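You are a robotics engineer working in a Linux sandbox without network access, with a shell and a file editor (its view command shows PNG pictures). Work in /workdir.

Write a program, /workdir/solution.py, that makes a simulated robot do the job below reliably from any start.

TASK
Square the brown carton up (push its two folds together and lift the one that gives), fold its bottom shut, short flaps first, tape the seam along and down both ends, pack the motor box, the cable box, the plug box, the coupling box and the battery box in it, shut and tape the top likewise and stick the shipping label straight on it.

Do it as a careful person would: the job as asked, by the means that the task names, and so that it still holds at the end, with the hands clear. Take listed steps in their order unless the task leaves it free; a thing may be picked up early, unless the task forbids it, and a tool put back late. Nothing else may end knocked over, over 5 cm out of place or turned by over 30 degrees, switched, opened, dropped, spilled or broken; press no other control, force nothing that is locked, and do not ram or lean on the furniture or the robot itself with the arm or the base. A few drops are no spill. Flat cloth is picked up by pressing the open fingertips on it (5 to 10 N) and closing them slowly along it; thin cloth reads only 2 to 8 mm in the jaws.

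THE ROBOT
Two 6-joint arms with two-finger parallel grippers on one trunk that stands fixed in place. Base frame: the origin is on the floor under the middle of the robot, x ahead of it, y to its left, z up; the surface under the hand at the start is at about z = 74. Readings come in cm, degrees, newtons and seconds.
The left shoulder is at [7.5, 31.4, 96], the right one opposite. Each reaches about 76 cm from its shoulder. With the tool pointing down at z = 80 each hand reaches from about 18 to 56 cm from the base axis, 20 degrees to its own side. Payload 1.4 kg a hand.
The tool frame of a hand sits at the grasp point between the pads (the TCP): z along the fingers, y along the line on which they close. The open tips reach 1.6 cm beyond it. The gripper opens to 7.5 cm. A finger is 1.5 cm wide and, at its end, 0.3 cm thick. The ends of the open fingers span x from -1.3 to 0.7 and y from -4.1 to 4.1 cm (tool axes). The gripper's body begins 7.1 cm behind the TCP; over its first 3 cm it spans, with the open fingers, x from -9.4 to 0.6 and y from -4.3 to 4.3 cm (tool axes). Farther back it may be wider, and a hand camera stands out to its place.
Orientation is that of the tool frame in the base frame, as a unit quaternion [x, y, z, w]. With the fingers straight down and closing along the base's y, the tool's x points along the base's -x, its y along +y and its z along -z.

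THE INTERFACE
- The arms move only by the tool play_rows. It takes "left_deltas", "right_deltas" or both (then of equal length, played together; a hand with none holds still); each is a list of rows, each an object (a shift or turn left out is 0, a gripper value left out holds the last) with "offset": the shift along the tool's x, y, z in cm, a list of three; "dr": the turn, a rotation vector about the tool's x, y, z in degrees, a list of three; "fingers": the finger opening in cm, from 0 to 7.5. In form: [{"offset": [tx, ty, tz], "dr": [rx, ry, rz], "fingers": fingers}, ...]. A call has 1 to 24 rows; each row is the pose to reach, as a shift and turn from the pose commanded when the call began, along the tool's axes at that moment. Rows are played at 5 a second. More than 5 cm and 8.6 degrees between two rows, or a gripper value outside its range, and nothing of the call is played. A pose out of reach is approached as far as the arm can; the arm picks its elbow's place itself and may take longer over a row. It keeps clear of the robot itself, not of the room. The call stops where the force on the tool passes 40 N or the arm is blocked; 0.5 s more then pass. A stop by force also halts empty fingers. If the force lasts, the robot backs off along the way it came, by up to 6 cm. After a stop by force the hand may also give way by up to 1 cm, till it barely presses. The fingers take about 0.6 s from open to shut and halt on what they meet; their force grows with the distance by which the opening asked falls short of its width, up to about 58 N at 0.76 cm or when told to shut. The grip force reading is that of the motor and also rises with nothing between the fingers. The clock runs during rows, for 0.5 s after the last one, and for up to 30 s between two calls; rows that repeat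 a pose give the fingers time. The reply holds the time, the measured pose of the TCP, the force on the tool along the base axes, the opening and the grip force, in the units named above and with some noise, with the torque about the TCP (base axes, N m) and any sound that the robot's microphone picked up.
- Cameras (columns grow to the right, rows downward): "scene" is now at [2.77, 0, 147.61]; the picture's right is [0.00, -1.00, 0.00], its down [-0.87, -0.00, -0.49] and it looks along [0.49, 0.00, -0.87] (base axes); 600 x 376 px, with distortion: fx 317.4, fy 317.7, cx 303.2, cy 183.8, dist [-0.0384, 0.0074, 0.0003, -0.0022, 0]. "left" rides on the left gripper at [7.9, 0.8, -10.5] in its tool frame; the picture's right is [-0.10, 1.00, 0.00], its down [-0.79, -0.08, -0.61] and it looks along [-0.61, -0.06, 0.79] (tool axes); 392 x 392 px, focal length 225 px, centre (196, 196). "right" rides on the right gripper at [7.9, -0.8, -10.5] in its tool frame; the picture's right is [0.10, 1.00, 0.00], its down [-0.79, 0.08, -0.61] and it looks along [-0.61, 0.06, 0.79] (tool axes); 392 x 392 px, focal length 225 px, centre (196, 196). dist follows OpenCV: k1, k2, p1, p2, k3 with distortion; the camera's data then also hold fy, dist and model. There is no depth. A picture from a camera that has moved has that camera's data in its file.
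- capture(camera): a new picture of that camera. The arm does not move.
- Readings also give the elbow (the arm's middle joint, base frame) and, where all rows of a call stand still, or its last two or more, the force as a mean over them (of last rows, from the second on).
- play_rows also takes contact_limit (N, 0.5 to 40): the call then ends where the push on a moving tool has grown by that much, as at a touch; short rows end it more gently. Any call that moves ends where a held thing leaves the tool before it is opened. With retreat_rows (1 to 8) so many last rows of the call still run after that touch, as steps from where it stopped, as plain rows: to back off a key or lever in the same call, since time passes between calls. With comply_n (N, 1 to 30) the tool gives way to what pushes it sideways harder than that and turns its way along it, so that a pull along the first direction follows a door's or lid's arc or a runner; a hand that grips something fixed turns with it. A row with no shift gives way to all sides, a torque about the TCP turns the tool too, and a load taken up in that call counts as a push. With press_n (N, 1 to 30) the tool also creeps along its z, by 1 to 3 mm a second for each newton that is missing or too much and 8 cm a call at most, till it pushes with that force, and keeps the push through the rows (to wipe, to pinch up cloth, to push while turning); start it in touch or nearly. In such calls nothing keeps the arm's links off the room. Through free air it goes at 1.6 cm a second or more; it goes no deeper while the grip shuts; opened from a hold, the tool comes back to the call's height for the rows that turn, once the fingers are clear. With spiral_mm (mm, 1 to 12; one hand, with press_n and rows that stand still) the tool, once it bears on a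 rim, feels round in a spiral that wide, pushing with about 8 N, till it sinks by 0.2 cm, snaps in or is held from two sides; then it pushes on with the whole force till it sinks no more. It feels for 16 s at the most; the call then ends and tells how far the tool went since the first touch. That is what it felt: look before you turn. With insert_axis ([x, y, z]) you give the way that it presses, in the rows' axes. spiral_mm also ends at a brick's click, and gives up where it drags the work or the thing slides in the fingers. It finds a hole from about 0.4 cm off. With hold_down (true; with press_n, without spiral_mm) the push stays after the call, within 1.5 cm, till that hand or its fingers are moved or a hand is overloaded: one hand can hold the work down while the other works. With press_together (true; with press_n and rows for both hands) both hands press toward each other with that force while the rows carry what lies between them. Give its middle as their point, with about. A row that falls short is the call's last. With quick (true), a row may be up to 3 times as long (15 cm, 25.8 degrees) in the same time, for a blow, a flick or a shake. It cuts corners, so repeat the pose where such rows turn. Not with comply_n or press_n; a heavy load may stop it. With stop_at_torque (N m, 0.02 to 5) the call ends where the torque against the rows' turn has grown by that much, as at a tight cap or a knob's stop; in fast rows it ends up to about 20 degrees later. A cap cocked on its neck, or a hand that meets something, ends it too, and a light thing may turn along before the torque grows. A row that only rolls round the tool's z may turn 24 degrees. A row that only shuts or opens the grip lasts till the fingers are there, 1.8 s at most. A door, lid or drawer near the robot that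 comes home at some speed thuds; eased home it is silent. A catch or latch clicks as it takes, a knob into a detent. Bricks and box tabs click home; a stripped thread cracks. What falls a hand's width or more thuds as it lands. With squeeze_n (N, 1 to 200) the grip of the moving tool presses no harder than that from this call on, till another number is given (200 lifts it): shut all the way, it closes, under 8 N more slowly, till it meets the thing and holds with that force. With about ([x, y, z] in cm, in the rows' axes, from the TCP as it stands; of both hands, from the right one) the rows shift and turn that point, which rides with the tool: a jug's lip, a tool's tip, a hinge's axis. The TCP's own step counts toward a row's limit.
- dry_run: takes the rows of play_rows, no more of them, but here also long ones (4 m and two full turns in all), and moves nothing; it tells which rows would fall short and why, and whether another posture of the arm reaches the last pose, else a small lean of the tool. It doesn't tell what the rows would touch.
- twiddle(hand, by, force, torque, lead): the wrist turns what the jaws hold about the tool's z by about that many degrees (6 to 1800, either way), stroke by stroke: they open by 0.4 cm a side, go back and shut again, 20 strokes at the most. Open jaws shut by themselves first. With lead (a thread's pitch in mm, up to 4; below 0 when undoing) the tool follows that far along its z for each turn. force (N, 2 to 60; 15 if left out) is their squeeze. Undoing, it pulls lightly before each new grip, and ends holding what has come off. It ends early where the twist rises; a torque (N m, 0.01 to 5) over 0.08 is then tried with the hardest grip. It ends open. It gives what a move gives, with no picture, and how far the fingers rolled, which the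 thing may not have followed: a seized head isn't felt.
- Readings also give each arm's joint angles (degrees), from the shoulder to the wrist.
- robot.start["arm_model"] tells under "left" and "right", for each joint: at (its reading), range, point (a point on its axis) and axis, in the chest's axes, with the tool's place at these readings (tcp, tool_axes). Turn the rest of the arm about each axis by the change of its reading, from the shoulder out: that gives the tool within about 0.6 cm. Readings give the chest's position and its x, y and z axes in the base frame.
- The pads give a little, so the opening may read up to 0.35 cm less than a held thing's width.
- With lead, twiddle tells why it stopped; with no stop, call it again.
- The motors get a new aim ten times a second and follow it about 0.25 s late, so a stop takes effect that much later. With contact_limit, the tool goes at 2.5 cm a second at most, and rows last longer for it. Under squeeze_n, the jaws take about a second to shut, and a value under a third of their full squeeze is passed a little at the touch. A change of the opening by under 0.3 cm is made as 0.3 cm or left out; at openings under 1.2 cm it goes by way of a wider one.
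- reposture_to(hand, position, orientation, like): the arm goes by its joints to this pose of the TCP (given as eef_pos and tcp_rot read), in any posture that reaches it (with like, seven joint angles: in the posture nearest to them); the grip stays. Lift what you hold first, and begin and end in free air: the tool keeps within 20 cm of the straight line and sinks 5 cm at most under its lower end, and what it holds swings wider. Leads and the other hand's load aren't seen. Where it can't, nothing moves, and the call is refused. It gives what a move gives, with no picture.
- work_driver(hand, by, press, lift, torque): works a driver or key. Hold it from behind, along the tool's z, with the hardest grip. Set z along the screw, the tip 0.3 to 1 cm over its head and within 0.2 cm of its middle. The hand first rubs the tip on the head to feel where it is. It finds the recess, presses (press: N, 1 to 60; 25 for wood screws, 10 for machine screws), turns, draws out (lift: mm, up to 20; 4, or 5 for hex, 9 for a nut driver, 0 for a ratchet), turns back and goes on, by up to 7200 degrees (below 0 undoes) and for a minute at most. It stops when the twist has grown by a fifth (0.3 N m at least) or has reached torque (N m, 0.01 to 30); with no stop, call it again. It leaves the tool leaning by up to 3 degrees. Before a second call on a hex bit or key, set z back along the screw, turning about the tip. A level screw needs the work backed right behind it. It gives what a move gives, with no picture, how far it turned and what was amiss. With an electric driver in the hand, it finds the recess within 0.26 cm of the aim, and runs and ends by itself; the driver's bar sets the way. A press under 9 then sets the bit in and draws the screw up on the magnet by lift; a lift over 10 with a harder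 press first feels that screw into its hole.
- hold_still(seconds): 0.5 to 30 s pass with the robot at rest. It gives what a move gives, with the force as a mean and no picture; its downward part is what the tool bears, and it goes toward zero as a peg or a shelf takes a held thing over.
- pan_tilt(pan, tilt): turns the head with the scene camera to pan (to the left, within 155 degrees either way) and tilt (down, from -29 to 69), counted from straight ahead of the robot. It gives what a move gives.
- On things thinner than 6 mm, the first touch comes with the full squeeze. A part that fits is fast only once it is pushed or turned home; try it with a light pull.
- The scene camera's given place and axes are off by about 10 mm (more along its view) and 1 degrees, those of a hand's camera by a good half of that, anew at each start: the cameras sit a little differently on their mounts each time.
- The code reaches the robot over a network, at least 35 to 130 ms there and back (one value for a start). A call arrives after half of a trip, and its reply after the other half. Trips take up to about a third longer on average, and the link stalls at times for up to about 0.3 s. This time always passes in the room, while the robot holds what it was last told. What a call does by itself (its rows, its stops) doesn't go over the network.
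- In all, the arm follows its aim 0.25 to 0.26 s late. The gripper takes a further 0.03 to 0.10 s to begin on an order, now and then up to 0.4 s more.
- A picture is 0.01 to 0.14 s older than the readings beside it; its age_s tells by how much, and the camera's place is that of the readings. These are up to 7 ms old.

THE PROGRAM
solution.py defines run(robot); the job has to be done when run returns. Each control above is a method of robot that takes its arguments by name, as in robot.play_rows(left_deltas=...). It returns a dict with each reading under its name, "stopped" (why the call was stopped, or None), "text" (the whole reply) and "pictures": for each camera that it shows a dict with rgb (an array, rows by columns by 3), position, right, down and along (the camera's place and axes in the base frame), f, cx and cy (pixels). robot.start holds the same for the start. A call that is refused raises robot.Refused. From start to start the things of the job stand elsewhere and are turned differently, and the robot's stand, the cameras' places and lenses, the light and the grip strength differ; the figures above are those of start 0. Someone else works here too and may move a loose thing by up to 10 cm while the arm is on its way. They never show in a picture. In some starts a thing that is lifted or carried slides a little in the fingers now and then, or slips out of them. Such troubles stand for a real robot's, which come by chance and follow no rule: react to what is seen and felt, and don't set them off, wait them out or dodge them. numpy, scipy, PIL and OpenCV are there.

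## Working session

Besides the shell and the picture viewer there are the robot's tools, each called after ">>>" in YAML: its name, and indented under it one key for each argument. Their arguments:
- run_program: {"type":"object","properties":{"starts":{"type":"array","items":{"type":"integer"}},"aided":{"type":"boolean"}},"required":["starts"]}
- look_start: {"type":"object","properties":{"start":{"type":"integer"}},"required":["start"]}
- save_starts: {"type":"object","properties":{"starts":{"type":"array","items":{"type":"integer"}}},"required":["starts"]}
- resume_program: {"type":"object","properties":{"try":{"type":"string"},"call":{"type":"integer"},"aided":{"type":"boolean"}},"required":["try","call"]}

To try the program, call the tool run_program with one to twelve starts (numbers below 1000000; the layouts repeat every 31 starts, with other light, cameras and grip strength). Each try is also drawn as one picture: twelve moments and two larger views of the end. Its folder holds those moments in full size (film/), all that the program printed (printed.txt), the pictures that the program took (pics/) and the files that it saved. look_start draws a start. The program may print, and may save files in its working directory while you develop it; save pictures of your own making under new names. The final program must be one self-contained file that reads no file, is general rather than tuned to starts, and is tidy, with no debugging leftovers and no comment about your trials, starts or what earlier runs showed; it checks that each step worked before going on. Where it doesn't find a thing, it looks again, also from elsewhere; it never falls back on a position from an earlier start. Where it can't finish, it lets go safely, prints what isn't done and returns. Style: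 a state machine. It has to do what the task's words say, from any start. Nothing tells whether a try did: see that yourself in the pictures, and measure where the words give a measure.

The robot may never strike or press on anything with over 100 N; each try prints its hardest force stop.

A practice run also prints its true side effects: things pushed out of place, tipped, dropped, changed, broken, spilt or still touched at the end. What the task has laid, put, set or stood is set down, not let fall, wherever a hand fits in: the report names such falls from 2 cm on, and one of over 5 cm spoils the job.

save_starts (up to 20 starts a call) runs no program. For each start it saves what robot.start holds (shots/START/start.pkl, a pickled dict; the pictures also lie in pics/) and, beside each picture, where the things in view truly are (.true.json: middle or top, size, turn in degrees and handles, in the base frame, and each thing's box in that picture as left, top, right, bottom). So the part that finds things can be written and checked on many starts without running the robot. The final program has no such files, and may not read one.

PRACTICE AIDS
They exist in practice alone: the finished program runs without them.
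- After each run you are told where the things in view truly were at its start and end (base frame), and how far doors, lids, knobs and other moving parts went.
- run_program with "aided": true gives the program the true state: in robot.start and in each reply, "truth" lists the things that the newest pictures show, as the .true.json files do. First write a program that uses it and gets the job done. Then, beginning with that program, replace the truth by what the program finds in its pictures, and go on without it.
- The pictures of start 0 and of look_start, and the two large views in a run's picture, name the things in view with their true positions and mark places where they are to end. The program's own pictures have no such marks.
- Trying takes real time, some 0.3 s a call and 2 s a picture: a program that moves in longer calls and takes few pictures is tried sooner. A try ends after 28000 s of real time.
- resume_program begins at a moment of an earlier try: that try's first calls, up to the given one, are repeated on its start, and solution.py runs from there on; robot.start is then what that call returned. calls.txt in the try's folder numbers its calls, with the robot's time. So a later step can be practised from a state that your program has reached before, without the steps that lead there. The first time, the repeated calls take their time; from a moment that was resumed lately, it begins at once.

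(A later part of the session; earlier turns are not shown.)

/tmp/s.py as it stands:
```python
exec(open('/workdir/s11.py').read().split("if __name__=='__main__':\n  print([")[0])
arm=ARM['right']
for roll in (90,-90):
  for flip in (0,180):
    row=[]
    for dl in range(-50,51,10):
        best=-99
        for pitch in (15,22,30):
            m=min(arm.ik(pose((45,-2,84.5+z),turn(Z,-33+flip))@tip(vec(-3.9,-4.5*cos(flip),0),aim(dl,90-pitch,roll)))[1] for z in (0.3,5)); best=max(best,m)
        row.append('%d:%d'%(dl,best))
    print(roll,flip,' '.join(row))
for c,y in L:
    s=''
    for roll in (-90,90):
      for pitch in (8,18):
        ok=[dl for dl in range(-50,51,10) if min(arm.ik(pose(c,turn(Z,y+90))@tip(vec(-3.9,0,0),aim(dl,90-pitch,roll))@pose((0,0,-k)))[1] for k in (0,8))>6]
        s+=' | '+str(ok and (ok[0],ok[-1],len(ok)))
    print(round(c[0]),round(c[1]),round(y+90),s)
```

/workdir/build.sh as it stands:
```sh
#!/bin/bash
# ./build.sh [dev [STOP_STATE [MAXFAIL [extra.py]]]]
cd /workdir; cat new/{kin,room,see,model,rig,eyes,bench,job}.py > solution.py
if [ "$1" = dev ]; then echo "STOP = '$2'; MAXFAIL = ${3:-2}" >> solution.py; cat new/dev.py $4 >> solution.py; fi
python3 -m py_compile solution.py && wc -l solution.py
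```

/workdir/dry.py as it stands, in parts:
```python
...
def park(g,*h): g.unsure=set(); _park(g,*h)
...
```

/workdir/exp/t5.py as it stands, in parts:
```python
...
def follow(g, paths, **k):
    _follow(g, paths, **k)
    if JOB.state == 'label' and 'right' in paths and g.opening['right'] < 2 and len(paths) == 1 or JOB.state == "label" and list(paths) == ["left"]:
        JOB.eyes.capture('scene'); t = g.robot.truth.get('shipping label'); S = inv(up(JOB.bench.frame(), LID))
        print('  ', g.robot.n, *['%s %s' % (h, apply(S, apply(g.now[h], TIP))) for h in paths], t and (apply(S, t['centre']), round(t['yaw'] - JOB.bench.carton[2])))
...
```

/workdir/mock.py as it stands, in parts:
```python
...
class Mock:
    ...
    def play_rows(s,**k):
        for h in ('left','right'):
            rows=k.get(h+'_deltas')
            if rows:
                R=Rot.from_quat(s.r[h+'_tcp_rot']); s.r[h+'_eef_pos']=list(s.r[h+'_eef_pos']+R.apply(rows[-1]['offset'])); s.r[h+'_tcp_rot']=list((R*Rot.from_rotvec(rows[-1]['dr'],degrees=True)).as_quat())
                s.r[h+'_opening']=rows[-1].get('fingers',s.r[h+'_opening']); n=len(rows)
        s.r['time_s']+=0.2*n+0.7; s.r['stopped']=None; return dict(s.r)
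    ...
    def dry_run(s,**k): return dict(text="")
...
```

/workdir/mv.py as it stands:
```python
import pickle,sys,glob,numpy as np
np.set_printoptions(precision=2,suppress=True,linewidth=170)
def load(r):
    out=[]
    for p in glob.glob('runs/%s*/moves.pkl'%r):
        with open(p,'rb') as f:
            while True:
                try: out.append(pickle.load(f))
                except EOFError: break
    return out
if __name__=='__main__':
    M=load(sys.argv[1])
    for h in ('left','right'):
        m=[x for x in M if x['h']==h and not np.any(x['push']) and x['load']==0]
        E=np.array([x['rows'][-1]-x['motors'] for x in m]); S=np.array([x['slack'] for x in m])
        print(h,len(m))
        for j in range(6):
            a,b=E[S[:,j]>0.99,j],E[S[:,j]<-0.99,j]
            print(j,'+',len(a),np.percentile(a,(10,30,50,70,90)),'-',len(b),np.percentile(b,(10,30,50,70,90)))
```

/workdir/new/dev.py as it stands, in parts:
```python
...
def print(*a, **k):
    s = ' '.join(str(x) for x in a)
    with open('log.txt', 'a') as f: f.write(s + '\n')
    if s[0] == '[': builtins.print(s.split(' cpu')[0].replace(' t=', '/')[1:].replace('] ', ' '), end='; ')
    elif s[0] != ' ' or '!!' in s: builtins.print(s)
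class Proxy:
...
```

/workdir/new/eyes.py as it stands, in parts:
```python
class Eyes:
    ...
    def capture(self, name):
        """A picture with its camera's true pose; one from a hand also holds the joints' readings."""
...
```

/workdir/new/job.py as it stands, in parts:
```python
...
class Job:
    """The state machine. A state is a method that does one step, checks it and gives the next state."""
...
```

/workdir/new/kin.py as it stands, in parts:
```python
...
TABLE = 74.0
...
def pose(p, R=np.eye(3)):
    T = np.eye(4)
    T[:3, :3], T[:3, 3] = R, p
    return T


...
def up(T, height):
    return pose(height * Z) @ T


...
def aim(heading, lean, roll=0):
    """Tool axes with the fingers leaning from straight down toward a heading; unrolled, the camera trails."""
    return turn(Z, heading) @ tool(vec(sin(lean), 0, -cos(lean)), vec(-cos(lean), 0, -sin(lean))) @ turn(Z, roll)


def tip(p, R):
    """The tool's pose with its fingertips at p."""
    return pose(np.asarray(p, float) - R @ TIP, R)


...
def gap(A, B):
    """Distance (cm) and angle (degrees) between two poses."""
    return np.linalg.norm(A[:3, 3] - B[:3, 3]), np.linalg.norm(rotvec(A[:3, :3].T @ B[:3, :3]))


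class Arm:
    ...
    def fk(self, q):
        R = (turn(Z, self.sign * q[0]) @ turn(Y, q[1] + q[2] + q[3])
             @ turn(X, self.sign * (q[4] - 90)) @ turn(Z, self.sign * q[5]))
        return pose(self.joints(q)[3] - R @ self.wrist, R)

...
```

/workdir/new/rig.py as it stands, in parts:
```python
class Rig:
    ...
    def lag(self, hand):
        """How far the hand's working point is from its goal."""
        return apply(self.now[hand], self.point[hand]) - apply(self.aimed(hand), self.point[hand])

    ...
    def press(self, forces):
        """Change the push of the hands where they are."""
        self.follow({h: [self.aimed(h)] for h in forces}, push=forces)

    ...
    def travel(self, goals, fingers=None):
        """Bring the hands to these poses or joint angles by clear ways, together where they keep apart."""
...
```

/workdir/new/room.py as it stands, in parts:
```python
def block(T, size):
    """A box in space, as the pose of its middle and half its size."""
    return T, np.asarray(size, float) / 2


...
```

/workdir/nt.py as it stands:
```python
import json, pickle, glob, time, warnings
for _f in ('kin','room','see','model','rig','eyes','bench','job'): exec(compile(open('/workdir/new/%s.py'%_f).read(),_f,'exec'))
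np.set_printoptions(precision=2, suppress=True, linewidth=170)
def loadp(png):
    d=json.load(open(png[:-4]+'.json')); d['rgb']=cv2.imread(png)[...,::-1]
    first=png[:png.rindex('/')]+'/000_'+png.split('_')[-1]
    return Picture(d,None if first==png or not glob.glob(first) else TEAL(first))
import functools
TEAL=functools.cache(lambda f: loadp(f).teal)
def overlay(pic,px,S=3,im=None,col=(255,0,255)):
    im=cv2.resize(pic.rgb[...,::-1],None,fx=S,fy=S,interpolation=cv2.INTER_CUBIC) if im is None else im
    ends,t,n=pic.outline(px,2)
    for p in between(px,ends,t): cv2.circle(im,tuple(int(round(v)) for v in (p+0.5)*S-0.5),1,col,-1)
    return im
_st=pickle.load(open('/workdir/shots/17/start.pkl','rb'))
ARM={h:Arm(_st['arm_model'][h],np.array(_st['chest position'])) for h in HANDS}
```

```bash
cd /workdir && sed -n '541,565p' runs/080_start35/calls.txt | cut -c1-170; python3 - <<'E'
from mv import *
for x in load('080_start35'):
    if 544<x['n']<560: print(x['n'],x['h'],len(x['rows']),x['goal'].round(),x['lag'],x['push'].round(),np.round(x['F']))
E
ls runs/080_start35/pics | tail -8; cat lastpics.py
```

```text
541 929.4 s play_rows
542 930.5 s hold_still
543 935.5 s play_rows
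544 935.6 s capture
545 941.1 s play_rows
546 942.1 s play_rows
547 943.1 s play_rows
548 943.1 s capture
549 944.7 s play_rows
550 947.2 s play_rows
551 952.0 s play_rows
552 952.0 s capture
553 955.5 s play_rows
554 958.9 s play_rows
555 960.8 s play_rows
556 962.5 s play_rows
557 963.7 s play_rows
558 965.3 s play_rows
559 966.5 s play_rows
560 968.5 s play_rows
561 974.1 s play_rows
562 974.9 s reposture_to
563 976.0 s hold_still
545 left 22 [34. 29. 92. 11. 89. -6.] [ 0.   -0.06 -0.2 ] [0. 0. 0.] [0. 0. 2.]
546 left 2 [34. 29. 92. 11. 89. -6.] [-0.08 -0.24 -0.3 ] [0. 0. 0.] [ 6. -4. -2.]
547 left 2 [34. 29. 92. 11. 89. -6.] [-0.09 -0.07 -0.01] [0. 0. 0.] [ 7. -6.  0.]
549 left 4 [34. 32. 96.  3. 89. -6.] [-0.07 -0.04 -0.  ] [0. 0. 0.] [-0.  0.  3.]
550 left 9 [ 34.  39. 101.  -9.  89.  -6.] [-0.4   0.14 -1.29] [ -0.  -0. -13.] [ 3. -3. 10.]
551 right 20 [ 12.  -4. 144. -18.  52. -21.] [ 0.05 -0.01 -0.01] [0. 0. 0.] [ 6. -0.  0.]
553 right 13 [ 25.  18. 118.  -4.  67. -19.] [0.05 0.59 0.26] [ 2.  3. -6.] [-4. -4.  4.]
554 left 14 [30. 28. 88. 15. 86. -8.] [ 0.4  -0.01  0.11] [0. 0. 0.] [-0. -0. -4.]
555 right 6 [ 27.  26. 111.   1.  71. -20.] [0.08 0.27 0.34] [ 0.  0. -7.] [-4. -2.  7.]
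557 left 2 [30. 28. 88. 15. 86. -8.] [ 0.16  0.02 -0.09] [0. 0. 0.] [-1. -0. -1.]
558 left 5 [30. 27. 80. 24. 86. -8.] [ 0.16  0.03 -1.57] [0. 0. 0.] [-1.  1. -4.]
559 right 2 [ 28.  26. 111.   1.  71. -20.] [0.11 0.09 0.08] [0. 0. 0.] [ 0. -1.  1.]
571_scene.json
571_scene.png
579_scene.json
579_scene.png
583_scene.json
583_scene.png
587_scene.json
587_scene.png
import cv2,glob,numpy as np,sys
d=sys.argv[1]; items=[]
for a in sys.argv[2:]:
    cam,i=a.split(':'); f=sorted(glob.glob(f'runs/{d}*/pics/*_{cam}.png'))[int(i)]; im=cv2.imread(f)
    im=cv2.resize(im[50:290,190:430],(480,480),interpolation=cv2.INTER_CUBIC) if cam=='scene' else cv2.resize(im,(480,480))
    cv2.putText(im,f.split('/')[-1],(4,16),0,0.5,(0,255,255),1); items.append(im)
while len(items)>3 and len(items)%3: items.append(items[0]*0)
cv2.imwrite('view/a.png',np.vstack([np.hstack(items[k:k+3]) for k in range(0,len(items),3)]))
```

View /workdir/runs/080_start35/film.png

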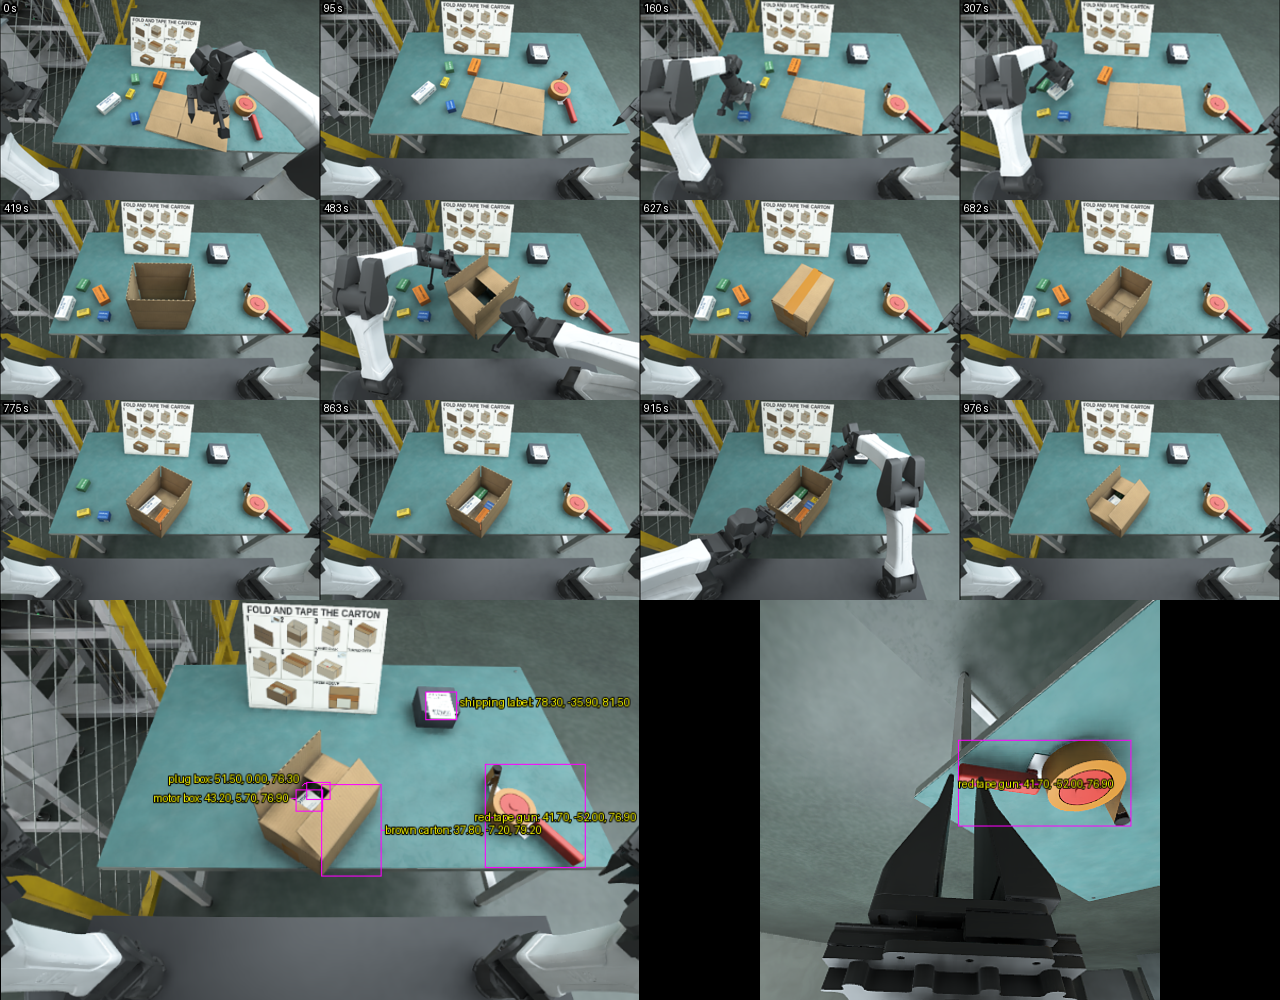

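```bash
cd /workdir && cat > s41.py <<'E'
from nt import *
from mv import load
R=[]
for r in ('074','075','076','077','078','079','080_start31','080_start32','080_start33','080_start35'):
    for x in load(r):
        a=ARM[x['h']]; d,g=gap(a.fk(x['rows'][-1]),a.fk(x['motors']))
        R.append((d,g,r,x['n'],x['h'],len(x['rows']),(x['rows'][-1]-x['motors']).round(1),np.linalg.norm(x['push']).round(),np.linalg.norm(x['F']).round()))
for k in (0,1):
    for r in sorted(R,key=lambda r:-r[k])[:12]: print('%.1f %.1f'%r[:2],*r[2:])
    print()
print([r for r in R if r[2]=='080_start35' and r[3]==555])
E
python3 s41.py; grep -h "blocked" runs/*/log.txt runs/*/printed.txt | cut -c1-150 | sort | uniq -c | head
```

```text
10.3 19.7 075 471 right 3 [ 0.1  4.6  3.  12.   3.8 -0.5] 14.0 13.0
10.3 20.4 074 263 left 15 [0.3 5.7 4.  8.7 8.  0.7] 14.0 17.0
9.8 17.2 075 530 right 9 [ 2.8 -3.5 -3.9 -4.8 -5.   8.4] 6.0 12.0
9.4 18.8 080_start35 342 left 15 [0.4 4.7 4.1 7.3 8.9 0.9] 14.0 15.0
9.3 18.4 080_start32 220 left 15 [0.2 4.9 3.8 7.2 8.6 0.7] 14.0 15.0
9.2 17.3 076 523 left 15 [0.1 5.3 3.2 6.2 8.5 0.5] 14.0 16.0
9.0 14.4 075 465 left 9 [ 0.1  4.2  3.   7.1 -1.1 -0.2] 13.0 14.0
8.6 16.8 074 247 left 10 [ 0.2  5.3  4.4  7.2 -0.7  0.5] 14.0 21.0
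8.4 14.9 077 565 left 7 [ 0.1  0.2 -4.9 -9.9  1.6  2.2] 10.0 18.0
8.4 17.3 080_start31 217 right 25 [ 0.7  6.2  4.6  4.3  8.8 -0.8] 3.0 20.0
8.3 13.2 080_start35 550 left 9 [ 0.1  3.4  3.1  6.7  0.4 -0.3] 13.0 10.0
8.2 16.8 080_start33 212 right 25 [ 0.7  6.4  4.3  3.8  8.7 -0.8] 3.0 21.0

10.3 20.4 074 263 left 15 [0.3 5.7 4.  8.7 8.  0.7] 14.0 17.0
10.3 19.7 075 471 right 3 [ 0.1  4.6  3.  12.   3.8 -0.5] 14.0 13.0
9.4 18.8 080_start35 342 left 15 [0.4 4.7 4.1 7.3 8.9 0.9] 14.0 15.0
9.3 18.4 080_start32 220 left 15 [0.2 4.9 3.8 7.2 8.6 0.7] 14.0 15.0
9.2 17.3 076 523 left 15 [0.1 5.3 3.2 6.2 8.5 0.5] 14.0 16.0
8.4 17.3 080_start31 217 right 25 [ 0.7  6.2  4.6  4.3  8.8 -0.8] 3.0 20.0
9.8 17.2 075 530 right 9 [ 2.8 -3.5 -3.9 -4.8 -5.   8.4] 6.0 12.0
8.2 16.8 080_start33 212 right 25 [ 0.7  6.4  4.3  3.8  8.7 -0.8] 3.0 21.0
8.6 16.8 074 247 left 10 [ 0.2  5.3  4.4  7.2 -0.7  0.5] 14.0 21.0
7.8 15.3 080_start32 208 left 10 [-0.5  4.5  3.7  7.1 -1.1  0.3] 14.0 17.0
7.1 15.0 080_start31 220 right 2 [ 0.5  4.7  3.8  5.6  5.3 -0.3] 3.0 16.0
7.7 14.9 080_start35 330 left 10 [ 0.1  4.2  4.2  6.5 -0.5  0.8] 14.0 19.0

[(np.float64(5.905163491588627), np.float64(11.466638660755516), '080_start35', 555, 'right', 6, array([ 0.2,  3.4,  0.6,  7.4,  2.3, -0.7]), np.float64(7.0), np.float64(9.0))]
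      1    ! stopped in row 1 (left hand): the arm was blocked (hand on something outside); the commanded pose is now the measured one ['left hand out of reac
      1    !! call 556 stopped: stopped in row 3 (right hand): the arm was blocked (hand on something outside); the commanded pose is now the measured one
      1 170/263 clear; 186/291 clear; 206/318 clear; 228/351 clear; 231/356 square; 249/394 turn_over; 261/421 bottom_short; 271/444 bottom_long; 310/520 tape
      2 Could not fold the top's long flaps: a move was cut short (stopped in row 3 (right hand): the arm was blocked (hand on something outside); the command
```

```bash
cd /workdir && cat > exp/t6.py <<'E'

def run(robot):
    robot = Proxy(robot); job = Job(robot); g = job.rig
    g.room.things["unknown"] = [block(pose((60, 0, TABLE + 2)), (90, 130, 4))]
    g.park()
    for h, p, heading, lean, df in (('right', (40, -8), 57, 45, 1), ('right', (40, -8), 57, 45, 2.5), ('left', (40, 0), -90, 55, 1), ('left', (40, 0), -30, 20, 2), ('right', (40, -8), 20, 65, 1)):
        T = tip((*p, TABLE + 1.4), aim(heading, lean))
        g.travel({h: up(T, 8)}, {h: 0}); g.follow({h: [T]})
        try:
            for f in np.arange(9, 32, df):
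                g.press({h: -f * Z}); a = g.arm[h]
                last = (f, *gap(a.fk(g.sent[h]), a.fk(g.motors[h])), g.sent[h] - g.motors[h], robot.last[h + '_force'], g.lag(h))
        except Trouble as e: pass
        print('%s %s f%.1f d%.1f a%.1f %s %s %s' % (h, lean, *last))
        g.follow({h: [up(T, 8)]}); g.park()
E
./build.sh dev none 1 exp/t6.py
```

```text
1902 solution.py
```

>>> run_program:
  starts: [33]
  aided: true

```text
start 33: the program crashed; ended at 119 s after 76 calls; force stops 1, the hardest at 50 N; side effects: pk carton back bottom is still touched; picture: runs/084_start33/film.png
truly, at the start (base frame, cm): brown carton middle [39.1, -0.8, 74.2], turned -94.0 degrees; motor box middle [37.0, 40.0, 76.1], turned 100.0 degrees; brown carton inside top [34.6, -0.5, 82.8], turned -94.0 degrees; cable box middle [37.5, 25.2, 75.8], turned 104.0 degrees; plug box middle [65.6, 19.0, 75.6], turned -58.0 degrees; coupling box middle [60.8, 7.0, 76.0], turned -154.0 degrees; battery box middle [61.8, 29.9, 75.3], turned 89.0 degrees; shipping label middle [64.5, -38.0, 81.5], turned -90.0 degrees; brown carton front bottom flap middle [29.7, -0.1, 74.2], turned to 0.0 degrees (shut 90.0, open 0.0); brown carton left bottom flap middle [30.4, 3.3, 74.9], turned to 0.0 degrees (shut 90.0, open 0.0); brown carton back bottom flap middle [28.6, -17.1, 75.2], turned to 0.0 degrees (shut 90.0, open 0.0); brown carton left wall middle [39.3, 2.7, 74.9], turned to 2.0 degrees (shut 90.0, open 0.0); brown carton back wall middle [38.0, -17.7, 75.2], turned to 178.0 degrees (shut 90.0, open 0.0); brown carton front top flap middle [48.5, -1.4, 74.2], turned to 0.0 degrees (shut 90.0, open 0.0); brown carton left top flap middle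 [48.3, 2.1, 74.9], turned to 0.0 degrees (shut 90.0, open 0.0); brown carton back top flap middle [47.3, -18.3, 75.2], turned to 0.0 degrees (shut 90.0, open 0.0)
truly, at the end (base frame, cm): brown carton middle [38.3, 0.0, 74.6], turned -92.0 degrees; motor box middle [37.0, 40.0, 76.1], turned 100.0 degrees; brown carton inside top [33.8, -0.1, 83.3], turned -92.0 degrees; cable box middle [37.5, 25.2, 75.8], turned 104.0 degrees; plug box middle [65.6, 19.0, 75.6], turned -58.0 degrees; coupling box middle [60.8, 7.0, 76.0], turned -154.0 degrees; battery box middle [61.8, 29.9, 75.3], turned 89.0 degrees; shipping label middle [64.5, -38.0, 81.5], turned -90.0 degrees; brown carton back wall middle [37.6, -17.0, 75.0], turned to 178.0 degrees (shut 90.0, open 0.0); brown carton left wall middle [38.4, 3.5, 75.4], turned to 2.0 degrees (shut 90.0, open 0.0); brown carton front bottom flap middle [28.9, 0.4, 74.6], turned to 0.1 degrees (shut 90.0, open 0.0); brown carton back bottom flap middle [28.2, -16.6, 75.0], turned to 0.9 degrees (shut 90.0, open 0.0); brown carton front top flap middle [47.6, -0.4, 74.6], turned to 0.1 degrees (shut 90.0, open 0.0); brown carton left bottom flap middle [29.4, 3.8, 75.4], turned to -0.0 degrees (shut 90.0, open 0.0); brown carton back top flap middle [46.9, -17.4, 75.0], turned to 0.0 degrees (shut 90.0, open 0.0); brown carton left top flap middle [47.4, 3.1, 75.4], turned to -0.0 degrees (shut 90.0, open 0.0)
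truly, parts that move: brown carton front bottom flap turns from 90 (shut) to 0 (open) degrees: 0 at the start, 0 to 0.1 on the way, 0.1 at the end; brown carton left bottom flap turns from 90 (shut) to 0 (open) degrees: 0 at the start, 0 to 0 on the way, -0 at the end; brown carton back bottom flap turns from 90 (shut) to 0 (open) degrees: 0 at the start, 0 to 0.9 on the way, 0.9 at the end; brown carton left wall turns from 90 (shut) to 0 (open) degrees: 2 at the start, 2 to 2 on the way, 2 at the end; brown carton back wall turns from 90 (shut) to 0 (open) degrees: 178 at the start, 178 to 178 on the way, 178 at the end; brown carton front top flap turns from 90 (shut) to 0 (open) degrees: 0 at the start, 0 to 0.1 on the way, 0.1 at the end; brown carton left top flap turns from 90 (shut) to 0 (open) degrees: 0 at the start, 0 to 0 on the way, -0 at the end; brown carton back top flap turns from 90 (shut) to 0 (open) degrees: 0 at the start, 0 to 0 on the way, 0 at the end
   !! call 18 stopped: stopped in row 1 (right hand): the arm was blocked (hand on something outside); the commanded pose is now the measured one
right 45 f20.0 d11.1 a21.4 [ 0.2  4.8  3.1 13.4  2.4 -0.1] [-1.3, -1.3, 17.5] [-0.9 -0.6 -1.2]
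   !! call 30 stopped: stopped in row 1 (right hand): the arm was blocked (hand on something outside); the commanded pose is now the measured one
right 45 f21.5 d11.9 a22.9 [ 0.1  5.5  3.2 14.1  2.9  0. ] [0.2, 0.1, 19.1] [-1.2 -0.6 -1.2]
   !! call 54 stopped: stopped in row 1 (left hand): the arm was blocked (hand on something outside); the commanded pose is now the measured one
left 55 f25.0 d13.4 a25.7 [ 0.3  7.2  3.5 13.4 10.6 -0.9] [1.3, 0.4, 23.5] [-0.8  0.4 -1.2]
left 20 f31.0 d12.4 a20.6 [ 0.2  9.   5.1  6.5 -0.8  0.5] [1.6, -0.5, 29.1] [-1.2  1.2 -1.8]
   !! call 76 stopped: stopped in row 6 (right hand): the force on the tool passed its limit at 50 N (the readings are from after the stop); the commanded pose is now the measured one
Traceback (most recent call last):
  File "solution.py", line 1895, in run
    g.travel({h: up(T, 8)}, {h: 0}); g.follow({h: [T]})
                                     ~~~~~~~~^^^^^^^^^^
  File "solution.py", line 711, in follow
    self.run(angles, pushes, fingers, **options)
    ~~~~~~~~^^^^^^^^^^^^^^^^^^^^^^^^^^^^^^^^^^^^
  File "solution.py", line 691, in run
    self.play(commands, fingers, **options)
    ~~~~~~~~~^^^^^^^^^^^^^^^^^^^^^^^^^^^^^^
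  File "solution.py", line 1878, in play
    _play(g, commands, fingers, **o)
    ~~~~~^^^^^^^^^^^^^^^^^^^^^^^^^^^
  File "solution.py", line 680, in play
    raise Trouble("a move was cut short (%s)" % why)
<run_path>.Trouble: a move was cut short (stopped in row 6 (right hand): the force on the tool passed its limit at 50 N (the readings are from after the stop); the commanded pose is now the measured one)
```

```bash
cd /workdir
cat > s41.py <<'E'
from nt import *
from mv import load
R=[]
for r in ('074','075','076','077','078','079','080_start31','080_start32','080_start33','080_start35'):
    for x in load(r):
        a=ARM[x['h']]; e=x['rows'][-1]-x['motors']
        R.append((np.abs(e).max(),r,x['n'],x['h'],len(x['rows']),e.round(1),x['load'],x['push'].round(),np.linalg.norm(x['F']).round()))
for r in sorted(R,key=lambda r:-r[0])[:22]: print('%.1f'%r[0],*r[1:])
E
python3 s41.py; python3 - <<'E'
from nt import *
from mv import load
a=ARM['left']; print(a.lo,a.hi)
for x in load('080_start32'):
    if 334<x['n']<347: print(x['n'],x['h'],len(x['rows']),x['goal'].round(),x['rows'][-1].round(),x['lag'],x['push'].round(),np.round(x['F']))
E
sed -n '336,346p' runs/080_start32/calls.txt
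```

```text
17.4 080_start32 344 left 16 [  0.3   7.3 -17.4  11.9   1.    0.8] 0.0 [0. 0. 0.] 9.0
17.4 080_start32 345 left 2 [  0.3   7.3 -17.4  10.8   1.    0.9] 0.0 [0. 0. 0.] 12.0
12.0 075 471 right 3 [ 0.1  4.6  3.  12.   3.8 -0.5] 0.0 [  0.   0. -14.] 13.0
10.4 080_start32 346 left 1 [  0.4   1.5 -10.4   5.    1.    0.8] 0.0 [0. 0. 0.] 8.0
10.3 074 303 right 4 [  0.8   0.8  -0.  -10.3  -0.4   2.3] 0.0 [4. 6. 0.] 9.0
10.1 080_start32 167 left 14 [  0.6   0.7  -0.2 -10.1  -0.4   2.6] 0.0 [ 4. -5.  0.] 8.0
9.9 077 565 left 7 [ 0.1  0.2 -4.9 -9.9  1.6  2.2] 0.0 [ 8. -5. -0.] 18.0
9.6 079 595 right 23 [ 3.   1.7 -0.   2.7 -9.6  1.2] 0.0 [-5. 10.  0.] 10.0
9.5 075 542 right 2 [ 1.2  6.5  0.6 -5.8 -9.5  3.1] 4.5 [0. 0. 0.] 2.0
9.4 080_start35 283 left 14 [ 0.5  0.6 -0.5 -9.4  0.6  2.8] 0.0 [ 4. -5.  0.] 9.0
9.2 075 543 right 3 [ 1.2  5.9  0.9 -5.9 -9.2  3.1] 4.5 [0. 0. 0.] 2.0
9.2 074 270 right 4 [-2.5  0.5  0.8  0.6  6.4 -9.2] 4.5 [ 7. -4. -1.] 7.0
9.2 075 541 right 2 [ 1.3  6.   0.6 -5.8 -9.2  3.2] 4.5 [0. 0. 0.] 2.0
9.1 074 268 right 6 [-1.7  0.1  0.7 -0.3  6.7 -9.1] 4.5 [ 6. -4. -0.] 7.0
9.1 075 539 right 36 [-0.7  3.5  1.6 -3.7 -9.1  2.6] 4.5 [0. 0. 0.] 8.0
8.9 080_start35 342 left 15 [0.4 4.7 4.1 7.3 8.9 0.9] 0.0 [  0.   0. -14.] 15.0
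8.9 078 663 left 6 [ 2.7  0.6 -1.2 -8.9 -5.1  3.3] 0.0 [ 4. -9. -0.] 11.0
8.9 078 646 left 6 [ 2.5  0.6 -1.  -8.9 -5.9  3.3] 0.0 [ 4. -9. -0.] 12.0
8.9 077 578 left 6 [ 1.7  1.3 -2.1 -4.3 -8.9  1. ] 0.0 [  0. -10.  -0.] 12.0
8.8 080_start32 213 right 9 [ 2.8  0.4 -2.7  5.1 -7.8  8.8] 4.5 [-6.  4.  1.] 13.0
8.8 080_start31 217 right 25 [ 0.7  6.2  4.6  4.3  8.8 -0.8] 0.0 [ 0. -3. -1.] 20.0
8.8 080_start35 335 right 9 [ 2.7 -3.3 -1.6  3.8 -7.2  8.8] 4.5 [-6.  4.  1.] 12.0
[-148.  -88.    2.  -88.    2. -118.] [173. 118. 175.  88. 178. 118.]
337 left 15 [ 40.  46.  82.  19. 109.  -7.] [ 39.  47.  82.  17. 108.  -8.] [ 0.12  0.08 -0.06] [0. 0. 0.] [ 1. -1.  2.]
338 left 4 [ 40.  50.  84.  13. 109.  -7.] [ 39.  51.  84.  11. 108.  -8.] [ 0.16 -0.13  0.09] [0. 0. 0.] [ 0. -1.  2.]
339 left 2 [ 40.  50.  84.  13. 109.  -7.] [ 39.  51.  84.  14. 108.  -8.] [-0.22  0.18 -0.21] [0. 0. 0.] [-1. -1.  1.]
340 left 2 [ 40.  50.  84.  13. 109.  -7.] [ 39.  51.  84.  11. 108.  -8.] [-0.06  0.06 -0.12] [0. 0. 0.] [-2.  0.  2.]
341 left 3 [ 40.  52.  84.  11. 109.  -7.] [ 39.  52.  85.   9. 108.  -8.] [ 0.09 -0.07  0.15] [0. 0. 0.] [-1. -0.  3.]
342 left 1 [ 40.  52.  84.  11. 109.  -7.] [ 39.  53.  85.  10. 107.  -8.] [ 0.12 -0.14  0.12] [ 0.  0. -1.] [-2.  0.  5.]
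344 left 16 [ 43.  44.  44.  68. 109.  -3.] [ 44.  45.  43.  69. 111.  -2.] [-0.8   0.55 -2.64] [0. 0. 0.] [-6.  6. -4.]
345 left 2 [ 43.  44.  44.  68. 109.  -3.] [ 44.  45.  43.  69. 111.  -2.] [-1.13  0.87 -2.75] [0. 0. 0.] [-7.  8. -5.]
346 left 1 [ 43.  38.  61.  58. 109.  -3.] [ 44.  39.  59.  59. 111.  -2.] [-1.55  1.34 -4.29] [0. 0. 0.] [ 6. -5.  1.]
336 614.4 s capture
337 618.3 s play_rows
338 619.8 s play_rows
339 620.8 s play_rows
340 621.8 s play_rows
341 622.9 s play_rows
342 623.7 s play_rows
343 625.4 s play_rows
344 629.3 s play_rows
345 630.3 s play_rows
346 631.1 s play_rows
```

```bash
cd /workdir && cat > solution.py <<'E'
def run(robot):
    k=lambda r: print({a:r[a] for a in r if a.startswith('left') or 'reach' in a or a=='stopped'})
    k(robot.start)
    rows=[dict(offset=[0,0,0],dr=[0,0,0],fingers=5.6)]*3
    print(robot.dry_run(left_deltas=rows)['text'][:600])
    for i in range(2): k(robot.play_rows(left_deltas=rows))
    robot.capture(camera='scene'); robot.capture(camera='left')
E
```

```text
(no output)
```

>>> resume_program:
  try: "080_start32"
  call: 342
  aided: true

```text
start 32: the program ran to its end; ended at 627 s after 5 calls; force stops 0; side effects: pk carton left bottom is still touched; picture: runs/085_start32/film.png
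truly, at the start (base frame, cm): brown carton middle [32.0, 8.1, 74.2], turned -65.0 degrees; motor box middle [36.8, 47.3, 76.1], turned 42.0 degrees; brown carton inside top [28.0, 6.2, 82.8], turned -65.0 degrees; cable box middle [59.9, 19.9, 75.8], turned 18.0 degrees; plug box middle [49.3, 43.7, 75.6], turned 51.0 degrees; coupling box middle [38.1, 34.2, 76.0], turned -124.0 degrees; battery box middle [47.3, 25.8, 75.3], turned -122.0 degrees; shipping label middle [64.1, -33.0, 81.5], turned -90.0 degrees; brown carton front bottom flap middle [23.5, 4.1, 74.2], turned to 0.0 degrees (shut 90.0, open 0.0); brown carton left bottom flap middle [22.4, 7.5, 74.9], turned to 0.0 degrees (shut 90.0, open 0.0); brown carton back bottom flap middle [30.7, -11.3, 75.2], turned to 0.0 degrees (shut 90.0, open 0.0); brown carton left wall middle [30.5, 11.3, 74.9], turned to 2.0 degrees (shut 90.0, open 0.0); brown carton back wall middle [39.2, -7.3, 75.2], turned to 178.0 degrees (shut 90.0, open 0.0); brown carton left top flap middle [38.7, 15.1, 74.9], turned to 0.0 degrees (shut 90.0, open 0.0); brown carton front top flap middle [40.5, 12.1, 74.2], turned to 0.0 degrees (shut 90.0, open 0.0); brown carton back top flap middle [47.7, -3.3, 75.2], turned to 0.0 degrees (shut 90.0, open 0.0)
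truly, at the end (base frame, cm): brown carton middle [38.6, -7.0, 79.2], turned 144.0 degrees; motor box middle [43.3, 6.4, 76.8], turned -39.0 degrees; brown carton inside top [43.7, 0.1, 74.8], turned 144.0 degrees; cable box middle [37.3, -0.1, 76.5], turned -34.0 degrees; plug box middle [52.1, 0.2, 76.3], turned -37.0 degrees; shipping label middle [64.1, -33.0, 81.5], turned -90.0 degrees; brown carton left bottom flap middle [49.7, -4.4, 74.5], turned to 89.8 degrees (shut 90.0, open 0.0); brown carton left wall middle [53.3, -6.8, 79.2], turned to 87.7 degrees (shut 90.0, open 0.0); brown carton back bottom flap middle [45.7, 4.0, 74.2], turned to 90.1 degrees (shut 90.0, open 0.0); brown carton back wall middle [48.2, 7.5, 79.2], turned to 92.3 degrees (shut 90.0, open 0.0); brown carton front bottom flap middle [41.2, -3.5, 74.2], turned to 90.1 degrees (shut 90.0, open 0.0); brown carton left top flap middle [53.3, -6.8, 88.2], turned to 0.0 degrees (shut 90.0, open 0.0); brown carton back top flap middle [48.2, 7.5, 88.6], turned to 0.8 degrees (shut 90.0, open 0.0); brown carton right bottom flap middle [37.1, 5.0, 74.5], turned to 89.8 degrees (shut 90.0, open 0.0); brown carton front top flap middle [38.6, -7.0, 88.6], turned to -0.2 degrees (shut 90.0, open 0.0); brown carton right wall middle [33.5, 7.4, 79.2], turned to 87.7 degrees (shut 90.0, open 0.0)
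truly, parts that move: brown carton front bottom flap turns from 90 (shut) to 0 (open) degrees: 0 at the start, -1.5 to 90.4 on the way, 90.1 at the end; brown carton left bottom flap turns from 90 (shut) to 0 (open) degrees: 0 at the start, 0 to 160.8 on the way, 89.8 at the end; brown carton back bottom flap turns from 90 (shut) to 0 (open) degrees: 0 at the start, -1.5 to 90.3 on the way, 90.1 at the end; brown carton left wall turns from 90 (shut) to 0 (open) degrees: 2 at the start, 2 to 135 on the way, 87.7 at the end; brown carton back wall turns from 90 (shut) to 0 (open) degrees: 178 at the start, 45 to 178 on the way, 92.3 at the end; brown carton left top flap turns from 90 (shut) to 0 (open) degrees: 0 at the start, 0 to 0 on the way, 0 at the end; brown carton front top flap turns from 90 (shut) to 0 (open) degrees: 0 at the start, -0.2 to 1.3 on the way, -0.2 at the end; brown carton back top flap turns from 90 (shut) to 0 (open) degrees: 0 at the start, 0 to 3 on the way, 0.8 at the end
{'stopped': None, 'left_eef_pos': [51.26, -0.69, 78.17], 'left_tcp_rot': [0.338, 0.876, 0.069, 0.338], 'left_force': [-2.0, 1.3, 4.5], 'left_wrist_torque': [0.02, 0.0, 0.02], 'left_opening': 4.66, 'left_grip_force': 29.8, 'left_joint angles': [40.6, 52.0, 0.0, 82.8, 9.2, 109.4, -8.0], 'left_elbow': [23.31, 15.21, 112.18], "left joints allow a turn about the tool's z of": [110.0, -130.0]}
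every row is in reach
{'stopped': None, 'left_eef_pos': [51.26, -0.79, 78.31], 'left_tcp_rot': [0.338, 0.875, 0.069, 0.339], 'left_force': [-0.2, -0.1, 0.8], 'left_mean force': [-0.27, 0.13, 0.23], 'left_wrist_torque': [0.01, 0.02, -0.03], 'left_opening': 5.68, 'left_grip_force': 0.1, 'left_joint angles': [40.7, 51.9, 0.0, 82.7, 9.2, 109.5, -8.0], 'left_elbow': [23.31, 15.21, 112.28], 'left hand out of reach, approached as far as the arm can': "row 1 (row 1: the arm can't take that pose from this posture; short by 0.0 cm and 3.0 degrees)", "left joints allow a turn about the tool's z of": [110.0, -130.0]}
{'stopped': None, 'left_eef_pos': [51.26, -0.79, 78.31], 'left_tcp_rot': [0.338, 0.875, 0.069, 0.339], 'left_force': [-0.2, -0.2, -0.3], 'left_mean force': [-0.38, 0.02, 0.16], 'left_wrist_torque': [0.03, 0.01, 0.02], 'left_opening': 5.68, 'left_grip_force': 0.1, 'left_joint angles': [40.7, 51.9, 0.0, 82.7, 9.2, 109.5, -8.0], 'left_elbow': [23.31, 15.21, 112.28], "left joints allow a turn about the tool's z of": [110.0, -130.0]}
```

```bash
cd /workdir && cat > solution.py <<'E'
def run(robot):
    k=lambda t,r: print(t,r['left_eef_pos'],r['left_joint angles'],r['left_opening'],[r[a][-40:] for a in r if 'reach' in a], r['time_s'])
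    k('',robot.start)
    z=[0,0,0]
    k('still',robot.play_rows(left_deltas=[dict(offset=z,dr=z)]*3))
    k('tiny',robot.play_rows(left_deltas=[dict(offset=[0,0,-0.01],dr=z,fingers=5.6)]*3))
    k('same fingers',robot.play_rows(left_deltas=[dict(offset=z,dr=z,fingers=5.6)]*3))
    k('small',robot.play_rows(left_deltas=[dict(offset=[0,0,-0.2],dr=z,fingers=5.6)]*3))
    k('same fingers',robot.play_rows(left_deltas=[dict(offset=z,dr=z,fingers=5.6)]*3))
    k('back',robot.play_rows(left_deltas=[dict(offset=[0,0,-i],dr=z) for i in (1,2,3)]))
    k('same fingers',robot.play_rows(left_deltas=[dict(offset=z,dr=z,fingers=5.6)]*3))
E
python3 - <<'E'
from nt import *
from mv import load
a=ARM['left']
for x in load('080_start32'):
    if 318<x['n']<347 and x['h']=='left': print(x['n'],len(x['rows']),(x['rows'][-1]-x['motors']).round(1),x['slack'].round(1),x['trim'].round(1), '%.1f %.1f'%gap(a.fk(x['rows'][-1]),a.fk(x['motors'])))
E
```

```text
319 19 [-0.4 -0.8  0.5 -0.9  0.7  0.7] [-1. -1.  1. -1.  1. -1.] [-0.  0. -0.  0. -0. -0.] 0.4 1.8
321 10 [ 0.4  1.6  0.9 -1.8  1.5  1. ] [ 1.  1.  1. -1.  1.  1.] [-0.  0. -0.  0. -0. -0.] 1.2 1.5
322 2 [ 0.3  1.2  0.9 -1.4  0.8  0.5] [ 1.  1.  1. -1.  1.  1.] [-0.   0.4  0.1 -0.6  0.4  0.1] 1.0 0.9
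324 3 [-0.6  1.4 -1.6 -1.1 -0.9 -1.1] [-1.  1. -1. -1. -1. -1.] [-0.   0.   0.1 -0.1  0.2  0. ] 1.1 1.2
325 2 [-0.5  1.2 -1.4 -0.5 -0.9 -0.9] [-1.  1. -1. -1. -1. -1.] [-0.1  0.2 -0.3 -0.1  0.  -0.2] 0.8 0.9
326 2 [-0.5  1.2 -1.2  0.6 -0.6 -0.8] [-1.  1. -1.  1. -1. -1.] [-0.1  0.2 -0.3  0.5  0.  -0.2] 0.5 1.0
327 2 [-0.5  1.1  0.9 -0.9 -0.6 -0.8] [-1.  1.  1. -1. -1. -1.] [-0.1  0.2 -0.1 -0.3  0.  -0.2] 1.3 1.4
328 4 [-0.5  1.3 -1.7 -0.7 -0.7 -1. ] [-1.  1. -1. -1. -1. -1.] [-0.   0.  -0.  -0.1  0.  -0.1] 1.0 1.0
329 6 [-0.5  1.  -1.  -0.4 -0.7 -0.9] [-1.  1. -1. -1. -1. -1.] [-0.   0.  -0.  -0.1  0.  -0.1] 0.6 0.6
330 6 [ 0.2 -1.4  0.2  1.3  1.   0.7] [ 1.  -1.   1.   1.   0.9  1. ] [-0.   0.  -0.  -0.   0.  -0.1] 0.8 1.1
331 19 [ 0.2  1.3 -1.3  0.6  1.1 -0.9] [ 1.  1. -1.  1.  1. -1.] [-0.  0. -0. -0.  0. -0.] 0.4 1.7
332 2 [ 0.2  1.3 -1.3  0.5  1.1 -0.9] [ 1.  1. -1.  1.  1. -1.] [-0.   0.1 -0.  -0.   0.  -0. ] 0.4 1.6
333 2 [ 0.2  1.4 -1.2  0.5  1.1 -0.9] [ 1.  1. -1.  1.  1. -1.] [-0.   0.1 -0.  -0.   0.  -0. ] 0.5 1.7
334 2 [ 0.2  1.4  1.   0.3  1.1 -0.8] [ 1.  1.  1.  1.  1. -1.] [-0.   0.1  0.3 -0.   0.  -0. ] 1.6 3.2
337 15 [-0.3  0.9  1.3 -2.2 -0.7 -1.1] [-1.  1.  1. -1. -1. -1.] [-0.  0.  0. -0.  0. -0.] 1.2 1.0
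338 4 [-0.4  1.3  0.6 -1.2 -0.5 -0.9] [-1.  1.  1. -1. -1. -1.] [-0.  0.  0. -0.  0. -0.] 1.4 1.1
339 2 [-0.4  1.3  0.4  0.7 -0.5 -0.9] [-1.  1.  1.  1. -1. -1.] [-0.   0.   0.   0.4  0.  -0. ] 1.7 2.6
340 2 [-0.4  1.3  0.4 -1.4 -0.5 -0.9] [-1.  1.  1. -1. -1. -1.] [-0.  0.  0.  0.  0. -0.] 1.2 0.7
341 3 [-0.4  1.4  0.6 -1.5 -0.5 -0.9] [-1.  1.  1. -1. -1. -1.] [-0.  0.  0.  0.  0. -0.] 1.5 1.0
342 1 [-0.4  1.9  1.  -0.2 -0.9 -0.8] [-1.  1.  1. -1. -1. -1.] [-0.  0.  0.  0.  0. -0.] 2.5 3.1
344 16 [  0.3   7.3 -17.4  11.9   1.    0.8] [ 1.  1. -1.  1.  1.  1.] [0. 0. 0. 0. 0. 0.] 2.3 1.8
345 2 [  0.3   7.3 -17.4  10.8   1.    0.9] [ 1.  1. -1.  1.  1.  1.] [0. 0. 0. 0. 0. 0.] 2.6 1.1
346 1 [  0.4   1.5 -10.4   5.    1.    0.8] [ 1.  1. -1.  1.  1.  1.] [0. 0. 0. 0. 0. 0.] 4.3 4.2
```

>>> resume_program:
  try: "080_start32"
  call: 342

```text
start 32: the program ran to its end; ended at 633 s after 7 calls; force stops 0; side effects: pk carton left bottom is still touched; pk plugs is still touched; picture: runs/086_start32/film.png
truly, at the start (base frame, cm): brown carton middle [32.0, 8.1, 74.2], turned -65.0 degrees; motor box middle [36.8, 47.3, 76.1], turned 42.0 degrees; brown carton inside top [28.0, 6.2, 82.8], turned -65.0 degrees; cable box middle [59.9, 19.9, 75.8], turned 18.0 degrees; plug box middle [49.3, 43.7, 75.6], turned 51.0 degrees; coupling box middle [38.1, 34.2, 76.0], turned -124.0 degrees; battery box middle [47.3, 25.8, 75.3], turned -122.0 degrees; shipping label middle [64.1, -33.0, 81.5], turned -90.0 degrees; brown carton front bottom flap middle [23.5, 4.1, 74.2], turned to 0.0 degrees (shut 90.0, open 0.0); brown carton left bottom flap middle [22.4, 7.5, 74.9], turned to 0.0 degrees (shut 90.0, open 0.0); brown carton back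 bottom flap middle [30.7, -11.3, 75.2], turned to 0.0 degrees (shut 90.0, open 0.0); brown carton left wall middle [30.5, 11.3, 74.9], turned to 2.0 degrees (shut 90.0, open 0.0); brown carton back wall middle [39.2, -7.3, 75.2], turned to 178.0 degrees (shut 90.0, open 0.0); brown carton left top flap middle [38.7, 15.1, 74.9], turned to 0.0 degrees (shut 90.0, open 0.0); brown carton front top flap middle [40.5, 12.1, 74.2], turned to 0.0 degrees (shut 90.0, open 0.0); brown carton back top flap middle [47.7, -3.3, 75.2], turned to 0.0 degrees (shut 90.0, open 0.0)
truly, at the end (base frame, cm): brown carton middle [38.6, -6.9, 79.2], turned 144.0 degrees; motor box middle [43.3, 6.5, 76.8], turned -39.0 degrees; brown carton inside top [43.7, 0.1, 74.8], turned 144.0 degrees; cable box middle [37.3, -0.1, 76.5], turned -34.0 degrees; plug box middle [52.0, 0.2, 76.3], turned -36.0 degrees; shipping label middle [64.1, -33.0, 81.5], turned -90.0 degrees; brown carton back bottom flap middle [45.7, 4.0, 74.2], turned to 90.0 degrees (shut 90.0, open 0.0); brown carton left bottom flap middle [49.7, -4.4, 74.5], turned to 89.8 degrees (shut 90.0, open 0.0); brown carton back wall middle [48.2, 7.5, 79.2], turned to 92.3 degrees (shut 90.0, open 0.0); brown carton left wall middle [53.3, -6.8, 79.2], turned to 87.7 degrees (shut 90.0, open 0.0); brown carton front bottom flap middle [41.1, -3.4, 74.2], turned to 90.0 degrees (shut 90.0, open 0.0); brown carton back top flap middle [48.2, 7.5, 88.6], turned to 0.8 degrees (shut 90.0, open 0.0); brown carton left top flap middle [53.3, -6.8, 88.2], turned to 0.0 degrees (shut 90.0, open 0.0); brown carton right bottom flap middle [37.1, 5.0, 74.5], turned to 89.7 degrees (shut 90.0, open 0.0); brown carton right wall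 middle [33.5, 7.4, 79.2], turned to 87.7 degrees (shut 90.0, open 0.0); brown carton front top flap middle [38.6, -7.0, 88.6], turned to -0.2 degrees (shut 90.0, open 0.0)
truly, parts that move: brown carton front bottom flap turns from 90 (shut) to 0 (open) degrees: 0 at the start, 0 to 90.1 on the way, 90 at the end; brown carton left bottom flap turns from 90 (shut) to 0 (open) degrees: 0 at the start, 0 to 89.8 on the way, 89.8 at the end; brown carton back bottom flap turns from 90 (shut) to 0 (open) degrees: 0 at the start, 0 to 90.1 on the way, 90 at the end; brown carton left wall turns from 90 (shut) to 0 (open) degrees: 2 at the start, 2 to 87.7 on the way, 87.7 at the end; brown carton back wall turns from 90 (shut) to 0 (open) degrees: 178 at the start, 92.3 to 178 on the way, 92.3 at the end; brown carton left top flap turns from 90 (shut) to 0 (open) degrees: 0 at the start, 0 to 0 on the way, 0 at the end; brown carton front top flap turns from 90 (shut) to 0 (open) degrees: 0 at the start, -0.2 to 0 on the way, -0.2 at the end; brown carton back top flap turns from 90 (shut) to 0 (open) degrees: 0 at the start, 0 to 0.8 on the way, 0.8 at the end
 [51.26, -0.69, 78.17] [40.6, 52.0, 0.0, 82.8, 9.2, 109.4, -8.0] 4.66 [] 623.7
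still [51.27, -0.7, 78.16] [40.6, 52.0, 0.0, 82.8, 9.1, 109.4, -8.0] 4.66 [] 624.9
tiny [51.29, -0.69, 78.16] [40.6, 52.0, 0.0, 82.8, 9.1, 109.5, -8.0] 5.68 [] 626.7
same fingers [51.29, -0.69, 78.15] [40.6, 52.1, 0.0, 82.8, 9.0, 109.5, -8.0] 5.68 [] 627.8
small [51.29, -0.71, 78.15] [40.6, 52.0, 0.0, 82.9, 9.0, 109.5, -8.0] 5.68 [] 629.0
same fingers [51.29, -0.71, 78.14] [40.6, 52.1, 0.0, 82.9, 9.0, 109.5, -8.0] 5.68 [] 630.2
back [49.85, -0.09, 78.34] [41.1, 49.1, 0.0, 87.8, 7.4, 109.5, -7.8] 5.68 [] 631.4
same fingers [49.7, -0.0, 78.31] [41.1, 49.0, 0.0, 87.8, 8.0, 109.5, -7.8] 5.68 [] 632.5
```

```bash
cd /workdir && cat > solution.py <<'E'
def run(robot):
    k=lambda t,r: print(t,r['left_eef_pos'],r['left_joint angles'],r['left_force'],r['left_opening'],[r[a][-40:] for a in r if 'reach' in a], r['time_s'])
    z=[0,0,0]
    k('tiny',robot.play_rows(left_deltas=[dict(offset=[0,0,-0.01],dr=z,fingers=5.6)]*3))
    k('same fingers',robot.play_rows(left_deltas=[dict(offset=z,dr=z,fingers=5.6)]*3))
    k('back',robot.play_rows(left_deltas=[dict(offset=[0,0,-i],dr=z) for i in (1,2,3)]))
E
```

```text
(no output)
```

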